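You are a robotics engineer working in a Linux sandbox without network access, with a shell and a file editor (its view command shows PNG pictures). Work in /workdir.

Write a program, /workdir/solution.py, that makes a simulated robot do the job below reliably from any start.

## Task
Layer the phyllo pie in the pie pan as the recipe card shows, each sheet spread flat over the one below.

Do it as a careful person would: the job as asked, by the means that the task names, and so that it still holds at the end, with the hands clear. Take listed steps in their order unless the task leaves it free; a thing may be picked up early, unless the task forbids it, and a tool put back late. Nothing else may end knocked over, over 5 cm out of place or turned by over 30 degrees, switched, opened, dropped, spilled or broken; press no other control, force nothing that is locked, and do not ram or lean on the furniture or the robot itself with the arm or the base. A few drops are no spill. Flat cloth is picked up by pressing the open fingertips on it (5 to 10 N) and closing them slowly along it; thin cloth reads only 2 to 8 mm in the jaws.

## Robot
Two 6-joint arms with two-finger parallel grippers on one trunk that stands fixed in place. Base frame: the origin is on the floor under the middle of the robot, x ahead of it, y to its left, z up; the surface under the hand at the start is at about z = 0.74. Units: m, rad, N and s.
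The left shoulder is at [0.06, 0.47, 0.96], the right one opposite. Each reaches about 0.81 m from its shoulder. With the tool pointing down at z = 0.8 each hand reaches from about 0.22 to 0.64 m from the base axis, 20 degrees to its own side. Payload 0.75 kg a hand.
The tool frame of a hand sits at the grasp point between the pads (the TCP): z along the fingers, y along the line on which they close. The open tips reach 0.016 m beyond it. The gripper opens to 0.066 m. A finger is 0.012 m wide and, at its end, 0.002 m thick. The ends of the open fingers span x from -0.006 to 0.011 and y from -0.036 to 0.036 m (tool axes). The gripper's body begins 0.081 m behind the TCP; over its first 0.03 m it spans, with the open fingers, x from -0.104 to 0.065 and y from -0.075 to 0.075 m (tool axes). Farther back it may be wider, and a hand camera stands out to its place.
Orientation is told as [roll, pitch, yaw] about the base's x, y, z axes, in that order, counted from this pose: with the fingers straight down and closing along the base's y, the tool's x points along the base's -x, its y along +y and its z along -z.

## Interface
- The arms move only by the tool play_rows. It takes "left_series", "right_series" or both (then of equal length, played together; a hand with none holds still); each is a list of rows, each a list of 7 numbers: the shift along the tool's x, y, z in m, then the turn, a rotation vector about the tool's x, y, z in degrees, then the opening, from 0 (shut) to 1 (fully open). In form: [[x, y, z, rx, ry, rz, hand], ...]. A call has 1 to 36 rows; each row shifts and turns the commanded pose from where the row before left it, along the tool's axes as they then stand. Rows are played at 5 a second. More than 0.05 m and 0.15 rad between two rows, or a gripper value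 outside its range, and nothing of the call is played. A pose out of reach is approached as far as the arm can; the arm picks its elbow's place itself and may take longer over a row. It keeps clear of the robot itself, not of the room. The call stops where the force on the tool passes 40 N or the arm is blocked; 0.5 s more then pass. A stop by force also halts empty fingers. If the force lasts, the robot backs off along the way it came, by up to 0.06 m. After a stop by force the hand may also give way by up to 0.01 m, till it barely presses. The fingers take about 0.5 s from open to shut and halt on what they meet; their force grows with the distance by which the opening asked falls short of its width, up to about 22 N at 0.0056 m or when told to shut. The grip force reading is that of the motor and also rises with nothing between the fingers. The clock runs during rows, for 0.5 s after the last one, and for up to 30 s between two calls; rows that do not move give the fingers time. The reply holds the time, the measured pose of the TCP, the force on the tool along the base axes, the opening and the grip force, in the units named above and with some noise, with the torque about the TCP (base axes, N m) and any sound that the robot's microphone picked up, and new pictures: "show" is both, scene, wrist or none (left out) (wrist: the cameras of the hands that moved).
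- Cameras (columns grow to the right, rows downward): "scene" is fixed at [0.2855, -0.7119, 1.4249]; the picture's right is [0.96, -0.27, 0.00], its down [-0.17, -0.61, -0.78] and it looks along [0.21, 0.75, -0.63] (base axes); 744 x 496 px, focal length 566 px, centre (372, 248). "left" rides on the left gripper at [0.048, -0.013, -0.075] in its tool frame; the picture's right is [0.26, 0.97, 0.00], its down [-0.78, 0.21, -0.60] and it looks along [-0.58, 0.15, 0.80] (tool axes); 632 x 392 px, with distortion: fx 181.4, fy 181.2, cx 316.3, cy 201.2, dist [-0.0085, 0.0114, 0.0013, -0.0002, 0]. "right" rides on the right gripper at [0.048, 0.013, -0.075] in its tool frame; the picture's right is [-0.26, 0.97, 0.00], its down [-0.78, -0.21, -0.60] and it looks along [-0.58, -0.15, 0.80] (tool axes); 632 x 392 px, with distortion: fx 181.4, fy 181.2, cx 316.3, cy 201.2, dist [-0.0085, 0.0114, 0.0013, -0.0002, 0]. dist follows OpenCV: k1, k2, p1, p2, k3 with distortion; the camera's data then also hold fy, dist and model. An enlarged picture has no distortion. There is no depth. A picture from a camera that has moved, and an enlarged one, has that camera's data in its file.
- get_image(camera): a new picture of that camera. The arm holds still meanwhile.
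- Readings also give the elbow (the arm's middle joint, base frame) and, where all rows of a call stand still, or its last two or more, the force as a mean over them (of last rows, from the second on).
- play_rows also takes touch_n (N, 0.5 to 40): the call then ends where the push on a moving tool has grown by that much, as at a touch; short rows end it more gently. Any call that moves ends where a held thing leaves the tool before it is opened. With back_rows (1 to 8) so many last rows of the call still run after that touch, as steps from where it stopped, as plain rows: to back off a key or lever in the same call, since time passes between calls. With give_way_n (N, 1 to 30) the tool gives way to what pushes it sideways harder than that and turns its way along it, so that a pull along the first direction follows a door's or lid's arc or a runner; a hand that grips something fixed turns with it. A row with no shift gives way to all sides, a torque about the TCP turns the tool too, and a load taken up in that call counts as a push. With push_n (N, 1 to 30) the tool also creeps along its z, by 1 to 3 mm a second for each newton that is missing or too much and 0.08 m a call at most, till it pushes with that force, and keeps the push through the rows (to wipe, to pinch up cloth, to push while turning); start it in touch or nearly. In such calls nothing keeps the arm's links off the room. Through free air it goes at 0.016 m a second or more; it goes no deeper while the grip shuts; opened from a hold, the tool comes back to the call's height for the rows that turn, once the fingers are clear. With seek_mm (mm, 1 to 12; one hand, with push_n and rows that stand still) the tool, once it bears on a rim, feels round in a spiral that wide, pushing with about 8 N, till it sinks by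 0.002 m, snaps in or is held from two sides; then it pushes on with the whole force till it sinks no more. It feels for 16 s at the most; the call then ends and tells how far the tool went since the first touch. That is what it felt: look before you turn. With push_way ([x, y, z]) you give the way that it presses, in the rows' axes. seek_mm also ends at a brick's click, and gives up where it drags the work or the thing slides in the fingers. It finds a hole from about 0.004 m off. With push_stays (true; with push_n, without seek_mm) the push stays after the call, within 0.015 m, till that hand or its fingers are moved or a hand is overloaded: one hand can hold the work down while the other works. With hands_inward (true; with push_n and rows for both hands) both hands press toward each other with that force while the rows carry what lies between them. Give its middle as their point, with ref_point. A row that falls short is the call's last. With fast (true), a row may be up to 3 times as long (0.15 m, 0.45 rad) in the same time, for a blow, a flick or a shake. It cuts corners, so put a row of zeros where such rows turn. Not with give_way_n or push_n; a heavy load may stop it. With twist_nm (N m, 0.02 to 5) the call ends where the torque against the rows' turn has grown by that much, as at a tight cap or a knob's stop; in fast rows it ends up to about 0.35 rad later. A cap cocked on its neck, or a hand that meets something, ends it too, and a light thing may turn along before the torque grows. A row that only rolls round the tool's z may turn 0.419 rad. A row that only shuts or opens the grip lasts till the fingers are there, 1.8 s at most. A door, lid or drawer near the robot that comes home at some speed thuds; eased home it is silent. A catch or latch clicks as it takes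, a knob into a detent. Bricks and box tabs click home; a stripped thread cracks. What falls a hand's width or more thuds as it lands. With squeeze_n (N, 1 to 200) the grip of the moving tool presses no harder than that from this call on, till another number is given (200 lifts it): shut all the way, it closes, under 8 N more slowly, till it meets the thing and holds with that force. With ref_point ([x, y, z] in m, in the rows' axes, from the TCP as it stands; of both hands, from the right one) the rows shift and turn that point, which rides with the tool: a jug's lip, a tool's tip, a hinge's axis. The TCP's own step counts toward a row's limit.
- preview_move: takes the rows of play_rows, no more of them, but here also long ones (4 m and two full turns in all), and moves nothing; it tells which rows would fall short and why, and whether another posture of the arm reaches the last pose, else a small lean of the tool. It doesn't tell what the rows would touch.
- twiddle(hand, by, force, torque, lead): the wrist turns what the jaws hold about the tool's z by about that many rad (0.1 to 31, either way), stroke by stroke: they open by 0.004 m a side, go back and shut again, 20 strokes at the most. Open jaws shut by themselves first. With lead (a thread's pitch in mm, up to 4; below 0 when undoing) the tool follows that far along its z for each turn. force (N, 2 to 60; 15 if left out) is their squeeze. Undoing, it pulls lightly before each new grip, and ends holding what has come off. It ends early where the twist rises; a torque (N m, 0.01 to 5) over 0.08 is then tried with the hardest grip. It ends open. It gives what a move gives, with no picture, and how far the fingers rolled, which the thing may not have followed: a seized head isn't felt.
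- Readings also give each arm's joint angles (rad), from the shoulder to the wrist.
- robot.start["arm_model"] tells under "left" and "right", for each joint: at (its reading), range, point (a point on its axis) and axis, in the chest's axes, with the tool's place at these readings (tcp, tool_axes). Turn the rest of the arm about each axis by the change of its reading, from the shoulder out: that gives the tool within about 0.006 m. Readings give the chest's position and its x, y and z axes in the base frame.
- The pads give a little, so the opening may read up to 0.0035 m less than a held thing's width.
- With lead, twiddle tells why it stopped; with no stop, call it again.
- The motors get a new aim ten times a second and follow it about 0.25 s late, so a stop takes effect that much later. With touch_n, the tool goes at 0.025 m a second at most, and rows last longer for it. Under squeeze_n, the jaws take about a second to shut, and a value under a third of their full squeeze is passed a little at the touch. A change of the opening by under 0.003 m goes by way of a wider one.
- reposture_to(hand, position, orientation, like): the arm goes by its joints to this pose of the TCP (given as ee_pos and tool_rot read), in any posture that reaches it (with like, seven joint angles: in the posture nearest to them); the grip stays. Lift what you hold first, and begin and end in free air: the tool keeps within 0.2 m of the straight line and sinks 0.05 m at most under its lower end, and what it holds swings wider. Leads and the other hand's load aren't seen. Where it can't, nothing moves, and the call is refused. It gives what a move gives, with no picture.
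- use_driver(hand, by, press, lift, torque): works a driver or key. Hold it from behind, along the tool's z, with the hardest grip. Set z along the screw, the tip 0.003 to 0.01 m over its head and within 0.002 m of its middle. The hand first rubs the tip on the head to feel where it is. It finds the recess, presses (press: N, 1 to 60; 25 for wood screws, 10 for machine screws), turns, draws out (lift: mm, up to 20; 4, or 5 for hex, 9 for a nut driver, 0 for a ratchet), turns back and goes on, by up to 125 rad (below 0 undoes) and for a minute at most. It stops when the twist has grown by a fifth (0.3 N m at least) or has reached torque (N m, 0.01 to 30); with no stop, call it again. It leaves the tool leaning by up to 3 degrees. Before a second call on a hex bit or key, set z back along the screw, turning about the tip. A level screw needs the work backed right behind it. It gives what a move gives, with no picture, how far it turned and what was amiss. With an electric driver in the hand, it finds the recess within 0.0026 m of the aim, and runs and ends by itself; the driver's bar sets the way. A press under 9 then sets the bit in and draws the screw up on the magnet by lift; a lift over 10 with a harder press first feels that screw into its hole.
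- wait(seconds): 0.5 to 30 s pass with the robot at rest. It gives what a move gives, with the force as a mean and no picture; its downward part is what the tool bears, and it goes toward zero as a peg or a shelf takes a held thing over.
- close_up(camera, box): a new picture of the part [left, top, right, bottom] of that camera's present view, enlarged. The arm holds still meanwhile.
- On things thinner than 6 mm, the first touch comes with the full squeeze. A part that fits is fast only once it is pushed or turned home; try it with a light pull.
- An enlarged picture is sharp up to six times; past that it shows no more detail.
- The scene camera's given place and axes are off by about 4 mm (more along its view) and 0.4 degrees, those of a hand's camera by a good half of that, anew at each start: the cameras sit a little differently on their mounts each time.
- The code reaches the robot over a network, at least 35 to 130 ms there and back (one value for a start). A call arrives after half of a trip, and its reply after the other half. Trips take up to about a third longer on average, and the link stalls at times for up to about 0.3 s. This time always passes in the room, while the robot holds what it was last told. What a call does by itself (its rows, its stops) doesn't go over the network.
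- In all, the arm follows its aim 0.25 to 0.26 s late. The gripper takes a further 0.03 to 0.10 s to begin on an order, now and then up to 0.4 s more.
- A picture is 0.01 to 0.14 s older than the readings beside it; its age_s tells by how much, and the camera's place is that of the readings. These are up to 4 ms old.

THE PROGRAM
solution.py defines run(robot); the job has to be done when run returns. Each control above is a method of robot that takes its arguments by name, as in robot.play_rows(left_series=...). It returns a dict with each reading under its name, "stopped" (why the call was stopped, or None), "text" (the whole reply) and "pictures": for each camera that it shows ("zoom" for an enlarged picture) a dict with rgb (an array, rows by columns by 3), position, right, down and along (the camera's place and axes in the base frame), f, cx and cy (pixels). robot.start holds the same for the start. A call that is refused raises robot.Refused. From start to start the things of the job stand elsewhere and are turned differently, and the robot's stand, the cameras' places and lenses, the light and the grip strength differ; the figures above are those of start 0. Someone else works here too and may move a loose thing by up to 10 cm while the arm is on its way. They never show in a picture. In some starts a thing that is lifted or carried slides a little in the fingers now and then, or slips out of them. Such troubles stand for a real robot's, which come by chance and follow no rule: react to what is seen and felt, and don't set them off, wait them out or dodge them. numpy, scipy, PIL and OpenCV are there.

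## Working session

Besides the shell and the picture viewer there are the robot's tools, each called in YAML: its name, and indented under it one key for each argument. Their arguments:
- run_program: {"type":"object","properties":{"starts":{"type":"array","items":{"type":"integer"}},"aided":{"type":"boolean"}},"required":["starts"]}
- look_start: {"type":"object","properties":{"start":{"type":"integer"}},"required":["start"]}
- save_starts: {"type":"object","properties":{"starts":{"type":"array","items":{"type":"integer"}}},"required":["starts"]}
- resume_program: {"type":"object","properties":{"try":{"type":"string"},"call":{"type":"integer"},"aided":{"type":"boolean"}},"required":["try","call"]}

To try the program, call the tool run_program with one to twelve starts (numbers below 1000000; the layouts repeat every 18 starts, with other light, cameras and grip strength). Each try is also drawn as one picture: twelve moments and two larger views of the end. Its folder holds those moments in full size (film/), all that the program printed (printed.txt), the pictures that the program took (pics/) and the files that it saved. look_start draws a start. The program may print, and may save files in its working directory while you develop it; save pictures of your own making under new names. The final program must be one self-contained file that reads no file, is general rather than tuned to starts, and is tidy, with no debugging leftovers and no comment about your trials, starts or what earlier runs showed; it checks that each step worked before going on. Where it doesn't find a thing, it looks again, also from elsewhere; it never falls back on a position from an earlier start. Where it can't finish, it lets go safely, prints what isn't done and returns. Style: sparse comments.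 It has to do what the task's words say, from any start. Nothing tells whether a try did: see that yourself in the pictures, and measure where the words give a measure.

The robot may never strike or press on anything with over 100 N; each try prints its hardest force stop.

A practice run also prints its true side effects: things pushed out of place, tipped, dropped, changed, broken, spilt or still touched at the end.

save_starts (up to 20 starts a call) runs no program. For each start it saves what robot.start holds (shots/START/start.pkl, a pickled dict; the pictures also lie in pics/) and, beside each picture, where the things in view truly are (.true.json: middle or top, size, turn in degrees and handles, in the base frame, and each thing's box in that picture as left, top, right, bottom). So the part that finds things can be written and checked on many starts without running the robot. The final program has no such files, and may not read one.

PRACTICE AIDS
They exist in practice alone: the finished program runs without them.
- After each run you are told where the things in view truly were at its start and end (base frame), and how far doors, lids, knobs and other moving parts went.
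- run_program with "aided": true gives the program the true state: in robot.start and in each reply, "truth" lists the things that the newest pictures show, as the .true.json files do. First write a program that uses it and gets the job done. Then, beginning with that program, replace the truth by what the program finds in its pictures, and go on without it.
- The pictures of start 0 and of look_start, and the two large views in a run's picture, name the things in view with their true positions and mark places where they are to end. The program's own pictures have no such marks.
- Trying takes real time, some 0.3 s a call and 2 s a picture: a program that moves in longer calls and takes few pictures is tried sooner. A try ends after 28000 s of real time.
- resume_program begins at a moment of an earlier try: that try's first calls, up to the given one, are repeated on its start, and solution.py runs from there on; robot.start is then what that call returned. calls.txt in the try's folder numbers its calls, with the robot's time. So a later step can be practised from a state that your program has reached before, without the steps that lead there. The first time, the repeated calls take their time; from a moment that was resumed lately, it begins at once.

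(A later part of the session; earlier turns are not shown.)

```bash
cd /workdir; cat solution.py | head -420
```

```text
"""Layers the phyllo pie: each sheet is taken by a corner and drawn into the pan."""
from collections import namedtuple
from contextlib import suppress
from functools import partial
from itertools import permutations, product

import cv2
import numpy as np
from scipy.interpolate import PchipInterpolator
from scipy.linalg import block_diag
from scipy.ndimage import gaussian_filter1d, maximum_filter, maximum_filter1d, minimum_filter1d
from scipy.spatial.transform import Rotation

rad, norm = np.radians, np.linalg.norm
UP = np.array([0., 0., 1.])
POINT_DOWN = np.diag([-1., 1., -1.])

TABLE, RIM, PAN_FLOOR, BOARD_TOP = 0.74, 0.764, 0.744, 0.77
PAN, BOARD, SHEET = (0.29, 0.225), (0.23, 0.27), (0.242, 0.178)
SIZES = {'pan': (0.284, 0.219, RIM - TABLE), 'board': (*BOARD, 0.015), 'sheet': (*SHEET, 0.001),
         'mat': (0.2, 0.2, 0.008), 'butter': (0.034, 0.034, 0.010), 'feta': (0.078, 0.046, 0.011)}
RECIPE = ('sheet', 'butter', 'sheet', 'feta', 'sheet')

SHOULDER = {'left': np.array([0.06, 0.47, 0.96]), 'right': np.array([0.06, -0.47, 0.96])}
SIDE, OTHER = {'left': 1, 'right': -1}, {'left': 'right', 'right': 'left'}
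UPPER_ARM, FOREARM, WRIST, ELBOW_SET = 0.3059, 0.300, 0.1997, 0.197
OFFSET_DOUBT = np.r_[rad((1.5, 1.2, 1.2, 3, 2, 2)), 0.003, 0.003, 0.003]
JAW, TIP = 0.066, 0.016
STAND_FRONT, STAND_TOP = 0.172, 0.83


# ---------------------------------------------------------------- geometry

def turn(vector):
    return Rotation.from_rotvec(vector).as_matrix()


def turn_of(R):
    return Rotation.from_matrix(R).as_rotvec()


def yawed(angle):
    return turn(angle * UP)


def unit(v):
    return v / norm(v, axis=-1, keepdims=True)


def dot(a, b):
    return (a * b).sum(-1)


def wrap(angle, period=2 * np.pi):
    return (angle + period / 2) % period - period / 2


def pointing(azimuth, pitch=0.):
    azimuth, pitch = np.broadcast_arrays(azimuth, pitch)
    return np.stack([np.cos(pitch) * np.cos(azimuth), np.cos(pitch) * np.sin(azimuth), -np.sin(pitch)], -1)


def bearing(v):
    return np.arctan2(v[..., 1], v[..., 0])


def frame(z, y):
    """Tool axes with this z, closing as nearly as possible along y."""
    y = unit(y - z * dot(y, z)[..., None])
    return np.stack([np.cross(y, z), y, z], -1)


def facing(azimuth, pitch):
    """Tool axes with the fingertips level with each other."""
    return frame(pointing(azimuth, pitch), pointing(np.asarray(azimuth) + np.pi / 2))


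def place(pose, points, z=0.):
    """Points given in the frame of a thing at pose (x, y, yaw), in the base frame."""
    points = np.asarray(points, float)
    if points.shape[-1] == 2:
        points = np.concatenate([points, np.zeros_like(points[..., :1])], -1)
    return points @ yawed(pose[2]).T + [pose[0], pose[1], z]


def local(pose, points):
    return (points - np.array([pose[0], pose[1], 0.])) @ yawed(pose[2])


def within(pose, size, points, margin=0.):
    q = np.abs(local(pose, points))
    return (q[..., 0] < size[0] / 2 + margin) & (q[..., 1] < size[1] / 2 + margin)


def joints(side, p, R):
    """Joint angles (shoulder to wrist) and the wrist's distance from the shoulder."""
    d = p - WRIST * R[..., 2] - SHOULDER[side]
    far = norm(d, axis=-1)
    r = np.clip(far, 0.05, UPPER_ARM + FOREARM - 1e-4)
    azimuth, polar = np.arctan2(d[..., 1], d[..., 0]), np.arccos(d[..., 2] / far)
    upper = polar - np.arccos((UPPER_ARM ** 2 + r * r - FOREARM ** 2) / (2 * UPPER_ARM * r))
    fore = polar + np.arccos((FOREARM ** 2 + r * r - UPPER_ARM ** 2) / (2 * FOREARM * r))
    M = np.swapaxes(facing(azimuth, fore - np.pi / 2), -1, -2) @ R
    s, q2 = -SIDE[side], upper - ELBOW_SET
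    return np.stack([s * azimuth, q2, fore - q2, s * np.arctan2(M[..., 1, 2], M[..., 0, 2]),
                     np.arccos(np.clip(M[..., 2, 2], -1, 1)), s * np.arctan2(M[..., 2, 1], -M[..., 2, 0])], -1), far


def strain(side, p, R):
    """How far a pose lies beyond the arm's comfortable range; zero inside it."""
    q, far = joints(side, p, R)
    q = np.degrees(q)
    over = [(far - 0.592) / 0.005, (0.21 - far) / 0.005, (q[..., 1] - 66) / 3, (12 - q[..., 4]) / 4,
            (q[..., 4] - 119) / 3, (abs(q[..., 3]) - 150) / 8, (abs(q[..., 5]) - 160) / 5]
    return np.clip(over, 0, None).sum(0)


def levers(side, p, R):
    """How the hand turns and shifts with each joint, and with a shift along its own axes."""
    q, shoulder, wrist = joints(side, p, R)[0], SHOULDER[side], p - WRIST * R[:, 2]
    azimuth = -SIDE[side] * q[0]
    elbow = shoulder + UPPER_ARM * pointing(azimuth, q[1] + ELBOW_SET - np.pi / 2)
    hinge, forearm = pointing(azimuth + np.pi / 2), unit(wrist - elbow)
    axes = np.array([UP, hinge, hinge, forearm, turn(-SIDE[side] * q[3] * forearm) @ hinge, R[:, 2]])
    shifts = np.cross(axes, p - np.array([shoulder, shoulder, elbow, wrist, wrist, wrist]))
    return np.block([[axes.T, np.zeros((3, 3))], [shifts.T, R]])


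def reachable(side, p, R, limit=0.598):
    d = p - WRIST * R[:, 2] - SHOULDER[side]
    bend = np.arccos(d[2] / norm(d)) - ELBOW_SET - rad(68.5)
    limit = min(limit, (UPPER_ARM + FOREARM) * np.cos(max(bend, 0.)))
    return p - unit(d) * max(0., norm(d) - limit)


def shell(*spans):
    axes = [np.linspace(a, b, int((b - a) / 0.018) + 2) for a, b in spans]
    grid = np.stack(np.meshgrid(*axes), -1).reshape(-1, 3)
    return grid[((grid == grid.min(0)) | (grid == grid.max(0))).any(1)]


PALM = np.vstack([shell((-.02, .02), (-.075, .075), (-.1, -.071)), shell((.03, .064), (-.024, .024), (-.094, -.071)),
                  shell((-.116, -.03), (-.025, .025), (-.138, -.093)), shell((-.03, .03), (-.03, .03), (-.22, -.1))])


def hand_points(width):
    fingers = [(a * min(.006 + .33 * t, .027), b * (width / 2 + c * min(.002 + .42 * t, .026)), TIP - t)
               for t in np.linspace(0, .085, 11) for a in (-1, 1) for b in (-1, 1) for c in (0, 1)]
    return np.vstack([PALM, fingers])


# ---------------------------------------------------------------- arms

class Unknown:
    """Numbers to be found from pictures; guess and spread (a covariance) tell what is known beforehand."""

    def __init__(self, guess, spread):
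        self.value = self.guess = np.array(guess, float)
        self.spread = spread


class Arm:
    """Moves one hand through true poses, making up for the offsets, sag and friction of its joints."""

    def __init__(self, robot, side):
        self.robot, self.side, self.reply = robot, side, robot.start
        self.opening, self.white = min(1., self.width / JAW), None
        self.resync()
        # The offsets turn the hand by degrees, but hardly shift it while it points down.
        shifts = levers(side, *self.goal)[3:] / 0.004
        self.offsets = Unknown(np.zeros(9), np.linalg.inv(np.diag(OFFSET_DOUBT ** -2) + shifts.T @ shifts))
        self.seen_from, self.rest = self.goal[0], np.zeros(6)

    @property
    def width(self):
        return self.reply[self.side + '_width']

    @property
    def borne(self):
        return self.reply[self.side + '_ft_force'][2]

    def reading(self):
        R = Rotation.from_euler('xyz', self.reply[self.side + '_tool_rot']).as_matrix() @ POINT_DOWN
        return np.array(self.reply[self.side + '_ee_pos'], float), R

    def rest_at(self, p):
        """The error that the offsets left unexplained at the last look, which holds only near that place."""
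        return self.rest * np.exp(-(norm(p - self.seen_from) / 0.12) ** 2)

    def error(self, p, R):
        return levers(self.side, p, R) @ self.offsets.value + self.rest_at(p)

    def truly(self, pose):
        error = self.error(*pose)
        return pose[0] + error[3:], turn(error[:3]) @ pose[1]

    def as_read(self, p, R):
        pose = p, R
        for _ in range(2):
            error = self.error(*pose)
            pose = p - error[3:], turn(-error[:3]) @ R
        return reachable(self.side, *pose), pose[1]

    def pose(self):
        return self.truly(self.reading())

    def true_goal(self):
        return self.truly(self.goal)

    def resync(self):
        self.goal = self.command = self.reading()
        self.lift, self.trim = np.zeros(2), np.zeros(3)

    def aim(self, p, R, before, lift):
        q = joints(self.side, p, R)[0]
        shoulder, azimuth = SHOULDER[self.side], -SIDE[self.side] * q[0]
        out, axis = pointing(azimuth), pointing(azimuth - np.pi / 2)
        elbow = shoulder + UPPER_ARM * pointing(azimuth, q[1] + ELBOW_SET - np.pi / 2)
        weight = p - 0.1 * R[:, 2]
        sag = rad([3.5 * (weight - shoulder) @ out, 3.8 * (weight - elbow) @ out]).clip(1e-3)
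        lift = np.clip(lift - 8 * (q - before)[1:3] / sag, 0, 1)
        for centre, angle in ((elbow, lift[1] * sag[1]), (shoulder, lift[0] * sag[0])):
            T = turn(angle * axis)
            p, R = centre + T @ (p - centre), T @ R
        return reachable(self.side, p + self.trim, R, 0.601), R, q, lift

    def rows(self, path, step, swing):
        (p, R), (pc, Rc), opening, lift = self.goal, self.command, self.opening, self.lift
        q, out = joints(self.side, p, R)[0], []
        for p1, R1, *rest in path:
            p1, R1 = self.as_read(p1, R1)
            opening1, change = rest[0] if rest else opening, turn_of(R.T @ R1)
            count = int(np.ceil(max(norm(p1 - p) / step, norm(change) / swing, abs(opening1 - opening) / 0.2, 1)))
            for t in np.arange(1, count + 1) / count:
                Rg = R @ turn(change * t)
                pg = reachable(self.side, p + (p1 - p) * t, Rg)
                grip = float(np.clip(opening + (opening1 - opening) * t, 0, 1))
                pn, Rn, q, lift = self.aim(pg, Rg, q, lift)
                d, r = pn - pc, turn_of(Rc.T @ Rn)
                parts = int(np.ceil(max(norm(d) / 0.048, norm(r) / 0.145, 1e-9)))
                for _ in range(parts):
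                    row = [float(x) for x in (*(Rc.T @ d / parts), *np.degrees(r / parts), grip)]
                    pc, Rc = pc + d / parts, Rc @ turn(r / parts)
                    out.append((row, (pg, Rg), (pc, Rc), lift))
            p, R, opening = p1, R1, opening1
        return out

    def play(self, rows, **options):
        self.reply = self.robot.play_rows(**{self.side + '_series': rows}, **options)

    def move(self, path, step=0.025, swing=0.11, learn=0., **options):
        """Follows (position, axes[, opening]) poses; False where the hand did not get through."""
        rows = self.rows(path, step, swing)
        for i in range(0, len(rows), 36):
            part = rows[i:i + 36]
            self.play([r[0] for r in part], **options)
            row, self.goal, self.command, self.lift = part[-1]
            self.opening = row[6]
            miss = self.reading()[0] - self.goal[0]
            if self.reply['stopped'] or norm(miss) > 0.035 or 'out of reach' in self.reply['text']:
                self.resync()
                return False
        if learn and norm(miss) < 0.015:
            trim = self.trim - learn * miss
            self.trim = trim * min(1., 0.012 / max(norm(trim), 1e-9))
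        return True

    def grip(self, opening, rows=3, **options):
        self.opening = float(opening)
        self.play([[0.] * 6 + [self.opening]] * rows, **options)

    def jump(self, p, R):
        """Goes through free air by the joints."""
        p, R = self.as_read(p, R)
        like = np.insert(joints(self.side, p, R)[0], 2, 0.)
        orientation = Rotation.from_matrix(R @ POINT_DOWN).as_euler('xyz')
        self.reply = self.robot.reposture_to(hand=self.side, position=p.tolist(), orientation=orientation.tolist(),
                                             like=like.tolist())
        self.resync()
        if self.reply['stopped']:
            return False
        self.goal = self.command = (p, R)
        return True


# ---------------------------------------------------------------- seeing

# The fingers' silhouettes in the left camera, in focal lengths from the picture's centre.
SHUT_FINGERS = [[(-1.2, 1.2), (-.68, .35), (-.6, 0), (-.47, -.16), (-.3, -.13), (.03, -.23), (.52, .05), (.8, .08),
                 (.93, .38), (1.2, 1.2)]]
OPEN_FINGERS = [[(-1.8, -.38), (-1.1, -.27), (-.31, -.3), (-.3, -.22), (-.95, 1.2), (-1.8, 1.2)],
                [(.29, -.04), (.33, -.14), (1., .2), (1.4, .25), (1.8, .5), (1.8, 1.2), (.5, 1.2)]]

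VIEW_DOUBT, SHAPE_DRIFT, EDGE_WEIGHT = np.repeat([0.012, 0.002], 3), np.array([0.001, 0.001, 0.004]), 0.09


def sample(image, uv):
    uv = np.float32(uv - 0.5)
    flat = uv.reshape(-1, uv.shape[-2], 2)
    return cv2.remap(image, flat, None, cv2.INTER_LINEAR).reshape(uv.shape[:-1] + image.shape[2:])


def ramp(value, low, high):
    return np.clip((value - low) / (high - low), 0, 1)


def hues(rgb):
    """Brightness, redness and yellowness of colours given relative to the table's."""
    r, g, b = np.moveaxis(rgb + 0.04, -1, 0)
    return g - 0.04, np.log(r / g), np.log(g / b)


def gold(rgb):
    return 1.4 * rgb[..., 1] - rgb[..., 2]


def likeness(kind, rgb):
    light, red, yellow = hues(rgb)
    if kind == 'sheet':
        return ramp(light, 1.1, 1.3) * ramp(yellow, 0.02, 0.06) * ramp(yellow, 0.38, 0.28)
    if kind == 'board':
        return ramp(red, 0.12, 0.24) * ramp(yellow, 0.6, 0.45)
    if kind == 'mat':
        return ramp(red + yellow, -0.2, -0.45)
    if kind == 'butter':
        return ramp(yellow, 0.13, 0.25) * ramp(red, 0.35, 0.25) * ramp(light, 0.3, 0.5)
    return ramp(light, 1.1, 1.45) * ramp(yellow, 0.13, 0.07)


class View(Unknown):
    """A picture; unknown is the error (turn about the TCP, then shift) of its camera beyond the arm's offsets."""

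    def __init__(self, picture, arm):
        self.picture, self.arm = picture, arm
        self.rgb = cv2.GaussianBlur(np.asarray(picture['rgb'], np.float32), (0, 0), 0.6)
        self.position = np.array(picture['position'], float)
        self.axes = np.array([picture[k] for k in ('right', 'down', 'along')], float)
        self.focal = np.array([picture['f'], picture.get('fy', picture['f'])])
        self.centre = np.array([picture['cx'], picture['cy']])
        self.pivot, self.levers = arm.reading()[0], levers(arm.side, *arm.reading())
        super().__init__(arm.rest_at(self.pivot), np.diag(VIEW_DOUBT ** 2))
        free = np.ones(self.rgb.shape[:2], np.uint8)
        for finger in (SHUT_FINGERS if arm.width < 0.01 else OPEN_FINGERS):
            cv2.fillPoly(free, [np.int32(np.array(finger) * (SIDE[arm.side], 1) * self.focal + self.centre)], 0)
        self.free = cv2.erode(free, np.ones((7, 7)), borderValue=0).astype(np.float32)
        if arm.white is None:
            rgb, seen = self.look_at(place((0.48, 0, 0), square(0.45, 0.01)[27:63], TABLE), 1.)
            arm.white = np.median(rgb[seen], 0)

    def eye(self):
        error = self.levers @ self.arm.offsets.value + self.value
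        T = turn(error[:3])
        return self.pivot + error[3:] + T @ (self.position - self.pivot), self.axes @ T.T

    def project(self, points):
        position, axes = self.eye()
        d = (points - position) @ axes.T
        xy = d[..., :2] / np.maximum(d[..., 2:], 0.3 * norm(d, axis=-1, keepdims=True))
        k1, k2, p1, p2, k3 = self.picture.get('dist', (0,) * 5)
        x, y, r = xy[..., 0], xy[..., 1], dot(xy, xy)
        s = 1 + r * (k1 + r * (k2 + r * k3))
        bent = np.stack([x * s + 2 * p1 * x * y + p2 * (r + 2 * x * x),
                         y * s + p1 * (r + 2 * y * y) + 2 * p2 * x * y], -1)
        return bent * self.focal + self.centre

    def colours(self, uv, white=None):
        raw = sample(self.rgb, uv)
        rgb = raw / (self.arm.white if white is None else white)
        # Where red and green are overexposed, they are guessed from blue as if it were dough.
        guess = np.minimum(rgb[..., 2:], 1.47) * np.float32((1.1, 1.09, 1))
        return rgb + ramp(raw, 247, 254) * (guess - rgb).clip(0), sample(self.free, uv) > 0.99

    def look_at(self, points, white=None):
        """Colours at these points and whether they are in sight."""
        return self.colours(self.project(points), white)


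class Shape(Unknown):
    """A flat rectangular thing at pose (x, y, yaw), lying on another shape or on the table."""

    def __init__(self, kind, pose, on=None):
        super().__init__(pose, np.diag(np.square((0.05, 0.05, 0.3))))
        self.kind, self.on, self.support = kind, on, 0.
        self.at_pan = on is not None and on.kind == 'pan'
        self.size, self.thickness = np.array(SIZES[kind][:2]), SIZES[kind][2]

    @property
    def pose(self):
        return self.value

    def outline(self, spacing=0.005):
        points, normals = [], []
        margin = {'pan': 0.025, 'board': 0.012, 'mat': 0.012}.get(self.kind, 0.004)
        for axis in (0, 1):
            half = self.size[1 - axis] / 2 - margin
            along = np.linspace(-half, half, max(int(2 * half / spacing), 10))
            for normal in (np.eye(2)[axis], -np.eye(2)[axis]):
                points.append(normal * self.size / 2 + np.outer(along, np.eye(2)[1 - axis]))
                normals.append(np.tile(normal, (len(along), 1)))
        return np.vstack(points), np.vstack(normals)

    def underside(self, P):
        """Heights of the thing's underside at these points."""
        flat = np.zeros(P.shape[:-1])
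        if self.on is None:
            return flat + (BOARD_TOP - self.thickness if self.kind == 'board' else TABLE)
        top, beyond = self.on.underside(P) + self.on.thickness, self.on.beyond
        if self.kind == 'sheet':
            return np.maximum(top - 13 * beyond(P).max(-1).clip(0) ** 2, TABLE)
        middle, corners = beyond(place(self.pose, (0, 0))), beyond(self.corners())
        edge, tipped = middle.argmax(), ramp(middle.max(), -0.002, 0.004)
        if corners.min(0).max() > -0.002:
            return flat + TABLE
        if self.at_pan and middle.max() < -0.004:
            leans = ramp(corners.max(), -0.004, 0.002)
            return PAN_FLOOR + leans * (RIM - PAN_FLOOR) * (1 - beyond(P)[..., edge] / corners[:, edge].min())
        return top - tipped * self.on.thickness * beyond(P)[..., edge] / max(corners[:, edge].max(), 0.01)

    def top(self, P):
        """How low a fingertip can go at these points."""
```

```bash
cd /workdir; sed -n 420,820p solution.py
```

```text
        """How low a fingertip can go at these points."""
        beyond = self.beyond(P).max(-1)
        return TABLE + self.thickness * ((beyond < 0.008) & ((beyond > -0.012) | (self.kind != 'pan')))

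    def corners(self):
        return place(self.pose, self.size / 2 * [(1, 1), (1, -1), (-1, 1), (-1, -1)])

    def beyond(self, P):
        return abs(local(self.pose, P)[..., :2]) - self.size / 2

    def rim(self, eye):
        """Points of the outline as seen from eye, in the thing's own frame, and their outward normals."""
        points, normals = self.outline()
        P = place(self.pose, points)
        side_shows = (dot(place((0, 0, self.pose[2]), normals), eye - P) > 0) & (self.kind in SOLID_COLOURED)
        return np.c_[points, self.underside(P) + self.thickness * ~side_shows], normals


SOLID_COLOURED = ('board', 'mat', 'butter')
FILLING_TOP, TINTS = 0.755, {'butter': 0.3, 'feta': -0.05}


def wall_shows(P, outward, eye):
    return dot(outward, eye - P) < 0.2 * (eye[2] - RIM)


def edge_strength(shape, rgb):
    """How much each place along outward colour profiles looks like that thing's edge."""
    light, red, yellow = hues(rgb)
    if shape.kind == 'pan':
        return 5 * gaussian_filter1d(light, 1.5, order=1) * ramp(gaussian_filter1d(light, 1.5), 1.1, 0.9)
    light = rgb[..., 2] if shape.at_pan else light
    light = light / (light.mean(-1, keepdims=True) + 0.1)
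    tint = {'board': red, 'mat': -(red + yellow) / 2, 'butter': gold(rgb) / 2}.get(shape.kind, light)
    return -5 * gaussian_filter1d(tint, 2., order=1)


def match(view, shape, covers, reach):
    """Finds the shape's edges within reach pixels of where they are expected."""
    eye = view.eye()[0]
    points, normals = shape.rim(eye)
    P, normals = place(shape.pose, points), place((0, 0, shape.pose[2]), normals)
    uv = view.project(P)
    along = view.project(P + 1e-3 * np.cross(UP, normals)) - uv
    across = unit(along[:, ::-1] * (1, -1) + 1e-9)
    across *= np.sign(dot(across, view.project(P + 1e-3 * normals) - uv))[:, None]
    offsets = np.arange(-reach - 2, reach + 2.1, 0.5)
    rgb, seen = view.colours(uv[:, None] + offsets[:, None] * across[:, None])
    seen = minimum_filter1d(seen, 7)
    shown = seen[:, len(offsets) // 2] & (norm(along, axis=1) > 0.1) & (unit(eye - P)[:, 2] > 0.35)
    if shape.kind == 'pan':
        dough = likeness('sheet', rgb[:, len(offsets) // 2 - 4:len(offsets) // 2 + 1]).mean(1)
        shown &= wall_shows(P, normals, eye) & (dough < 0.4)
    if shape.kind == 'sheet':
        shown &= points[:, 1] > -SHEET[1] / 2 + 1e-3
    for cover in covers:
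        through = P + (eye - P) * ((cover.underside(P) - P[:, 2]) / (eye[2] - P[:, 2]))[:, None]
        shown &= cover.beyond(through).max(-1) > 0.003
    strength = edge_strength(shape, rgb) * seen
    best = 4 + (strength * np.exp(-0.5 * (offsets / (1.5 * reach)) ** 2))[:, 4:-4].argmax(1)
    low, peak, high = (strength[np.arange(len(best)), best + i] for i in (-1, 0, 1))
    found = shown & (peak > 0.05) & (peak >= np.maximum(low, high))
    offset = offsets[best] + 0.25 * (high - low) / np.maximum(2 * peak - low - high, 1e-6)
    tolerance = np.maximum(2, 0.002 * view.focal[0] / norm(P - eye, axis=1))
    return points[found], across[found], (dot(uv, across) + offset)[found], tolerance[found], shown.sum()


class Belief:
    """All that the accepted pictures have shown of arms, cameras and things, as one normal distribution."""

    def __init__(self):
        self.parts, self.spread, self.pending = [], np.zeros((0, 0)), None

    def fit(self, views, shapes, reaches):
        """Adjusts all unknowns until the outlines lie on the pictures' edges; notes how well each is supported."""
        parts = list(dict.fromkeys(self.parts + [view.arm.offsets for view in views] + views + shapes))
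        ends = np.cumsum([len(part.guess) for part in parts])
        columns = {part: slice(end - len(part.guess), end) for part, end in zip(parts, ends)}
        spread = block_diag(self.spread, *(part.spread for part in parts[len(self.parts):]))
        for shape in shapes:
            spread[columns[shape], columns[shape]] += np.diag(SHAPE_DRIFT ** 2)
        prior = np.linalg.inv(spread)

        def misses(view, shape, points, across, target, *_):
            """The edges' misses in pixels, and how they change with the unknowns."""
            P = place(shape.pose, points)
            miss, *moved = (dot(view.project(P + step), across) - target for step in 1e-4 * np.eye(4, 3, -1))
            slope, slopes = (np.array(moved) - miss).T / 1e-4, np.zeros((len(miss), ends[-1]))
            slopes[:, columns[view]] = -np.c_[np.cross(P - view.pivot, slope), slope]
            slopes[:, columns[view.arm.offsets]] = slopes[:, columns[view]] @ view.levers
            slopes[:, columns[shape]] = np.c_[slope[:, :2], np.cross(P - place(shape.pose, (0, 0)), slope)[:, 2]]
            return miss, slopes

        for reach in reaches:
            matches = [(view, shape, *match(view, shape, [s for s in shapes if s.on is shape], reach))
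                       for view in views for shape in shapes]
            for scale in np.maximum(0.7, reach * np.array([0.5, 0.25, 0.12])):
                miss, slopes = map(np.concatenate, zip(*(misses(*m) for m in matches)))
                weighted = slopes.T * EDGE_WEIGHT / (1 + (miss / scale) ** 2)
                away = np.concatenate([part.value - part.guess for part in parts])
                known = prior + weighted @ slopes
                step = np.linalg.solve(known, prior @ away + weighted @ miss)
                for part in parts:
                    part.value = part.value - step[columns[part]]
        self.pending = parts, known
        counts = np.reshape([((abs(misses(*m)[0]) < m[-2]).sum(), m[-1]) for m in matches], (len(views), -1, 2))
        for shape, (hits, shown) in zip(shapes, counts.sum(0)):
            shape.support = hits / (shown + 5)
        return counts[..., 0] / (counts[..., 1] + 5)

    def settle(self, good):
        """Takes the last fit over if it is good, else forgets it."""
        parts, known = self.pending
        for part in parts:
            part.value = part.guess = part.value if good else part.guess
        if good:
            self.parts, self.spread = parts, np.linalg.inv(known)
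        return good


def square(half, cell):
    steps = np.arange(-half, half, cell) + cell / 2
    return np.stack(np.meshgrid(steps, steps, indexing='ij'), -1)


def mean_over(image, size, cell):
    return cv2.blur(np.float32(image), tuple(int(s / cell / 2) * 2 + 1 for s in size[::-1]),
                    borderType=cv2.BORDER_REPLICATE)


def patch_score(views, kind, P, cell):
    """How well a rectangle around each point has the thing's colour while its surroundings do not."""
    size, scores = np.array(SIZES[kind][:2]), []
    outer = size + size[1] / 3
    share = size.prod() / outer.prod()
    for view in views:
        rgb, seen = view.look_at(P)
        mask, sure = likeness(kind, rgb) * seen, 1.
        if kind == 'board':
            mask, sure = np.maximum(mask, likeness('sheet', rgb)), ramp(mean_over(mask, size, cell), -0.02, 0.03)
        mask = np.where(seen, mask, 0.4)
        inside = mean_over(mask, size, cell)
        scores.append(sure * (inside - 0.7 * (mean_over(mask, outer, cell) - share * inside) / (1 - share)))
    return np.max(scores, 0)


def outline_score(views, kind, P, cell, on_dough=False):
    """How well all four edges of the thing show around each point."""
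    sights, size, total = [(view.eye()[0], *view.look_at(P)) for view in views], SIZES[kind], 1.
    for axis, sign in product((0, 1), (1, -1)):
        edges, weights = 0.03, 0.1
        for eye, rgb, seen in sights:
            light, red, yellow = hues(rgb)
            seen = minimum_filter1d(seen, 5, axis)
            if kind == 'pan':
                floor, wall, outside = (np.roll(light, k * sign, axis) + 0.01 for k in (6, 2, -3))
                inner = wall_shows(P, sign * unit(P.take(1, axis) - P.take(0, axis))[0], eye)
                bright, dark = np.where(inner, (light, wall), (floor, outside))
                edge = ramp(bright / dark, 1.05, 1.25) * ramp(dark, 1., 0.8) * (abs(red + yellow) < 0.25)
                edge = maximum_filter1d(edge, 3, axis)
                seen &= np.roll(likeness('sheet', rgb), sign, axis) < 0.5
            else:
                tint = gold(rgb) if kind == 'butter' else np.where(yellow < 0.2, np.log(light + 0.05), -3)
                if on_dough:
                    tint = 1.5 * yellow if kind == 'butter' else 2.5 * np.log(rgb[..., 2] + 0.05)
                edge = sum(share * ramp(np.roll(tint, k * sign, axis) - np.roll(tint, -k * sign, axis), 0.05, 0.35)
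                           for k, share in ((3, 0.7), (1, 0.3)))
            edges, weights = edges + edge * seen, weights + seen
        line = mean_over(edges / weights, np.roll((cell, 0.8 * size[1 - axis]), axis), cell)
        total = total * np.roll(line, -sign * round(size[axis] / 2 / cell), axis).clip(0.02)
    return total ** 0.25


def search(score_of, views, kind, z, centre, distance, cell, yaws, avoid=()):
    """Places within that distance of centre where a thing of this kind seems to lie, as (score, pose), best first."""
    found, (length, width, _) = [], SIZES[kind]
    grid = square(distance + length / 2 + 0.015, cell)
    for yaw in yaws:
        P = place((*centre[:2], yaw), grid, z)
        score = score_of(views, kind, P, cell)
        score[(P[..., 0] < 0.22) | (P[..., 0] > 0.76) | (norm(grid, axis=-1) > distance)] = 0
        for shape in avoid:
            score[shape.beyond(P).max(-1) < 0.3 * width] = 0
        peaks = np.argwhere((score == maximum_filter(score, 9)) & (score > 0.25))
        found += [(float(score[i, j]), np.r_[P[i, j, :2], yaw]) for i, j in peaks]
    best = []
    for score, pose in sorted(found, key=lambda f: -f[0]):
        if all(norm(pose[:2] - other[:2]) > (0.015 if kind == 'pan' else 0.9 * width) for _, other in best):
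            best.append((score, pose))
    return best


def fan(middle, half, step):
    return middle + rad(np.arange(-half, half + 1, step))


def well_supported(supports, pan):
    """Whether both cameras see board and mat where they are thought to be, and the pan shows."""
    return supports[:, :2].min() > 0.3 and supports[:, :2].mean() > 0.55 and pan.support > 0.3


def find_pan(views, boards, known=None):
    """The known pan if it still seems to stand where it stood, else the likeliest; None if none is seen."""
    found = search(outline_score, views, 'pan', RIM, (0.48, 0.05), 0.27, 0.003, fan(0, 21, 3), boards)
    if known and any(norm((pose - known.pose)[:2]) < 0.018 and score > 0.6 * found[0][0] for score, pose in found):
        return known
    return Shape('pan', found[0][1]) if found else None


def has_shifted(pan, before, after):
    """Whether the pan's rim differs between two pictures from one place, where no dark arm hides it."""
    points, normals = pan.outline()
    P = place(pan.pose, points[:, None] + normals[:, None] * np.arange(-0.03, 0.015, 0.003)[:, None], RIM)
    (old, seen), (new, _) = ((rgb[..., 1], seen) for rgb, seen in (before.look_at(P), after.look_at(P)))
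    clear = seen.all(1) & (new.min(1) > 0.8 * old.min(1).clip(max=0.7))
    alike = dot(*(unit(light[clear] - light[clear].mean(1, keepdims=True) + 1e-6) for light in (old, new)))
    return (alike < 0.6).sum() > 0.25 * (clear.sum() + 10)


def find_room(belief, views):
    """Board, mat and pan, sought all over the table; None if one is not seen."""
    for lean in 0.035 * np.vstack([np.zeros(6), np.eye(2, 6), -np.eye(2, 6)]):
        views[0].value, views[1].value = lean, -lean
        found = [search(patch_score, views, 'board', BOARD_TOP, (0.48, -0.22), 0.3, 0.006, fan(0, 36, 6)),
                 search(patch_score, views, 'mat', TABLE, (0.48, 0.3), 0.3, 0.006, fan(0, 42, 6))]
        if not all(found):
            continue
        room = [Shape(kind, best[0][1]) for kind, best in zip(('board', 'mat'), found)]
        belief.fit(views, room, (25, 14, 8, 4))
        pan = find_pan(views, room)
        if belief.settle(pan and well_supported(belief.fit(views, room + [pan], (4, 4, 3)), pan) and pan.support > 0.5):
            return room + [pan]


def find_top_sheet(view, board):
    """The uppermost sheet of the shingled pile, which is the leftmost."""
    grid = square(0.16, 0.002)[50:110]
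    rgb, seen = view.look_at(place(board.pose, grid, BOARD_TOP))
    bare, across = ((hues(rgb)[0] > 1.15) & seen).mean(0) < 0.5, grid[0, :, 1]
    left, right = across[bare & (across > 0)].min(initial=0.16), across[bare & (across < 0)].max(initial=-0.16)
    if left - right < 0.7 * SHEET[1]:
        return None
    middle = place(board.pose, (-0.019, left - SHEET[1] / 2))
    return Shape('sheet', (*middle[:2], board.pose[2]), board)


def swivel(view, sheet):
    """By how much the sheet has been turned about its near left corner, judged by its left edge."""
    angle, aside, along = np.meshgrid(fan(0, 16, 0.5), np.arange(-0.006, 0.007, 0.001), np.arange(0.1, 0.235, 0.003))
    sights = []
    for side in (-0.003, 0.003):
        P = place(sheet.pose, CORNER + np.stack([along, along * np.tan(angle) + aside + side], -1))
        sights.append(view.look_at(P + sheet.underside(P)[..., None] * UP))
    (inner, seen), (outer, _) = sights
    edge = (seen * (inner - outer)[..., 1].clip(0) / inner[..., 1].clip(1) * likeness('sheet', inner)).mean(-1)
    return angle[..., 0].flat[edge.argmax()] if edge.max() > 0.1 else 0.


def filling_near(view, item, distance):
    """The (score, pose) of a filling like this one within that distance of it."""
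    z = item.underside(item.corners()).mean() + item.thickness if item.at_pan else TABLE + 0.013
    found = search(partial(outline_score, on_dough=item.at_pan), [view], item.kind, z, item.pose, distance, 0.0015,
                   fan(0, 42 if item.kind == 'butter' else 87, 6))
    return found[0] if found and found[0][0] > 0.45 else None


def find_fillings(view, kind, mat, avoid):
    """Fillings of this kind on the mat or the table, surest first."""
    rough = search(patch_score, [view], kind, TABLE + 0.013, (0.48, 0.3), 0.38, 0.004, rad((0, 45, 90, 135)), avoid)
    found = filter(None, (filling_near(view, Shape(kind, pose, mat), 0.025) for _, pose in rough[:8]))
    fillings = []
    for _, pose in sorted(found, key=lambda f: -f[0]):
        if all(norm(pose[:2] - other.pose[:2]) > 0.03 for other in fillings):
            fillings.append(Shape(kind, pose, mat))
    return fillings


def stands_out(views, kind, pose, pan):
    """Whether what lies at this pose is bright and has the filling's tint, as against the nearest dough in the pan."""
    def seen_hues(centre, points):
        sights = [view.look_at(place(centre, points, FILLING_TOP)) for view in views]
        return hues(np.concatenate([rgb[seen] for rgb, seen in sights]))

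    dough = seen_hues(pan.pose, local(pan.pose, pose)[:2].clip((-0.06, -0.03), (0.06, 0.03)) + square(0.06, 0.005))[2]
    light, _, yellow = np.median(seen_hues(pose, square(0.35, 0.07) * SIZES[kind][:2]), 1)
    return light > 1.05 and (yellow - np.percentile(dough, 65)) / TINTS[kind] > 1


def fillings_at_pan(views, kind, pan):
    """The fillings of this kind that lie open on the dough, or at the rim."""
    found = search(partial(outline_score, on_dough=True), views, kind, FILLING_TOP, pan.pose, 0.2, 0.002,
                   fan(0, 40 if kind == 'butter' else 85, 10))
    return [Shape(kind, pose, pan) for score, pose in found
            if score > 0.55 and within(pan.pose, PAN, pose, 0.03) and stands_out(views, kind, pose, pan)]


def filled(views, pan, level):
    """The area of dough that shows in the pan, in sheets; what is too bright to show a colour counts too."""
    sights = [view.look_at(place(pan.pose, square(0.145, 0.005)[:, 7:51], level)) for view in views]
    dough = sum((likeness('sheet', rgb) + (rgb[..., 1] > 1.58) - 0.25) * seen for rgb, seen in sights) > 0
    return dough.sum() * 0.005 ** 2 / np.prod(SHEET)


# ---------------------------------------------------------------- planning

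CORNER = np.array([-SHEET[0] / 2, SHEET[1] / 2])
GRIP_Z, BITE, ENTRY = 0.782, 0.019, 0.025
ASKEW = -np.arctan2(SHEET[1], SHEET[0])
DRAG_HEIGHT, DROP_HEIGHT, LAST_PULL, OVERSHOOT = 0.12, 0.026, 0.05, 0.02
VIA, SWEEP, BOW = (0.03, -0.1), rad(-22), 0.01
TWIST = rad(5)  # how far a drawn sheet turns ahead of the hand
Plan = namedtuple('Plan', 'cost side flip tips axes')
Grip = namedtuple('Grip', 'cost width take put')


def overlap(p, R, width, pan, board, outside, inside, room=0.02):
    """How deep the hand would stand in the room's things, given the heights in and around the pan."""
    P = p[..., None, :] + hand_points(width) @ np.swapaxes(R, -1, -2)
    floor = np.where(within(pan, PAN, P, 0.006), max(outside, RIM + 0.006), outside)
    floor[within(pan, PAN, P, -0.02)] = inside
    floor[within(board, BOARD, P, 0.002)] = BOARD_TOP + 0.004
    floor[P[..., 0] < STAND_FRONT + room] = STAND_TOP + 0.035
    card = np.minimum(TABLE + (local(pan, P)[..., 0] - 0.15) / 0.3, 1.03)
    floor = np.where(abs(local(pan, P)[..., 1]) < 0.2, np.maximum(floor, card), floor)
    return (floor - P[..., 2]).max(-1).clip(0, 0.03) / 0.002


def span(length, height, friction=0.45):
    """Ground covered by a strip that is lifted at one end and just begins to slide."""
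    lying = np.linspace(length - 1e-3, 1e-3, 80)
    a, free = friction * lying, length - lying
    return np.interp(height, np.hypot(free, a) - a, lying + a * np.arcsinh(free / a))


def drag_path(sheet, held, pan, level):
    """The (fingertip, sheet's yaw, slope) along the way: over the rim corner first, then down along the diagonal.

    The way down bows to the left, so that the hanging near corner does not jam on the pan's right wall."""
    diagonal = -CORNER - held
    length = norm(diagonal)
    start, end = place(sheet, -CORNER, BOARD_TOP), place(pan, -CORNER, level)
    crossing, ahead = place(pan, -CORNER + VIA, RIM), end + LAST_PULL * pointing(pan[2] + ASKEW)
    lag = 0.25 * (sheet[2] - pan[2])
    keys = [(*start, sheet[2], GRIP_Z - BOARD_TOP),
            (*(start + 0.2 * (crossing - start)), pan[2] + SWEEP, 0.9 * DRAG_HEIGHT),
            (*crossing, pan[2] + SWEEP - lag, DRAG_HEIGHT),
            (*(ahead + OVERSHOOT * pointing(pan[2] + np.pi / 2)), pan[2] - lag, DRAG_HEIGHT),
            (*(end + 0.003 * pointing(pan[2])), pan[2], DROP_HEIGHT)]
    stages = [(place(sheet, held, GRIP_Z), sheet[2], rad(35))]
    for k in range(1, 14):
        *tail, yaw, height = PchipInterpolator((0, 3, 6, 9, 13), keys)(k)
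        aside = np.interp(k, (8, 10, 12, 13), (0, BOW, BOW, 0)) * pointing(pan[2] + np.pi / 2)
        tip = tail - span(length, height) * pointing(yaw + bearing(diagonal)) + height * UP + aside
        stages.append((tip, yaw, rad(np.interp(height, (DROP_HEIGHT, 0.13), (33, 55)))))
    return stages


def at_tip(tip, R, width=0., flip=1):
    """The TCP that puts the lower fingertip at tip."""
    return tip - TIP * R[..., 2] - flip * R[..., 1] * width / 2


def scoop_path(sheet, z):
    """The lower fingertip before the overhanging corner, under it, raising it and ready to grip."""
    e, slope = unit(z * (1, 1, 0)), -z[..., 2:]
    x, y = np.moveaxis(e @ yawed(sheet[2]), -1, 0)[:2]
    edge = place(sheet, CORNER + (0.010, -0.010)) - 0.010 * e / np.maximum(x, -y)[..., None]
    low = np.maximum(0.763 - BITE * slope, TABLE + 0.007) * UP
    under = edge + BITE * np.sqrt(1 - slope ** 2) * e
    return edge - ENTRY * e + low, under + low, under + 0.002 * e + 0.766 * UP, edge + (BITE + 0.003) * e + GRIP_Z * UP


def cheapest(side, steps):
    """The cheapest way through (costs, positions, axes) options, one of each step, with little turning between."""
    wrists, z = [joints(side, p, R)[0][:, 3:] for _, p, R in steps], [R[..., 2] for *_, R in steps]
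    total, back = steps[0][0], []
    for i in range(1, len(steps)):
        turning = 2 * ((wrists[i - 1][:, None] - wrists[i]) ** 2).sum(-1) + 20 * (1 - z[i - 1] @ z[i].T)
        ways = total[:, None] + turning * (0.6 if i == 1 else 1)
        back.append(ways.argmin(0))
        total = ways.min(0) + steps[i][0]
    picks = [total.argmin()]
    for b in back[::-1]:
        picks.append(b[picks[-1]])
    return total.min(), [R[k] for (*_, R), k in zip(steps, picks[::-1])]


def heading(R, flip):
    """Where a hand would point if the sheet in its fingers were bent back flat."""
    z, normal = R[..., 2], -flip * R[..., 1]
    return bearing(z - (normal + UP) * z[..., 2:] / (1 + normal[..., 2:]))


def headed(z, azimuth, flip):
    """Tool axes with this z whose heading is azimuth."""
    mirror = unit(z - pointing(azimuth))
    return frame(z, flip * (UP - 2 * mirror * mirror[..., 2:]))


def plan_sheet(side, flip, sheet, board, pan, level, keep=None, gripped=None):
    """Chooses the hand's orientation all along the way; flip says which finger goes under the sheet.
```

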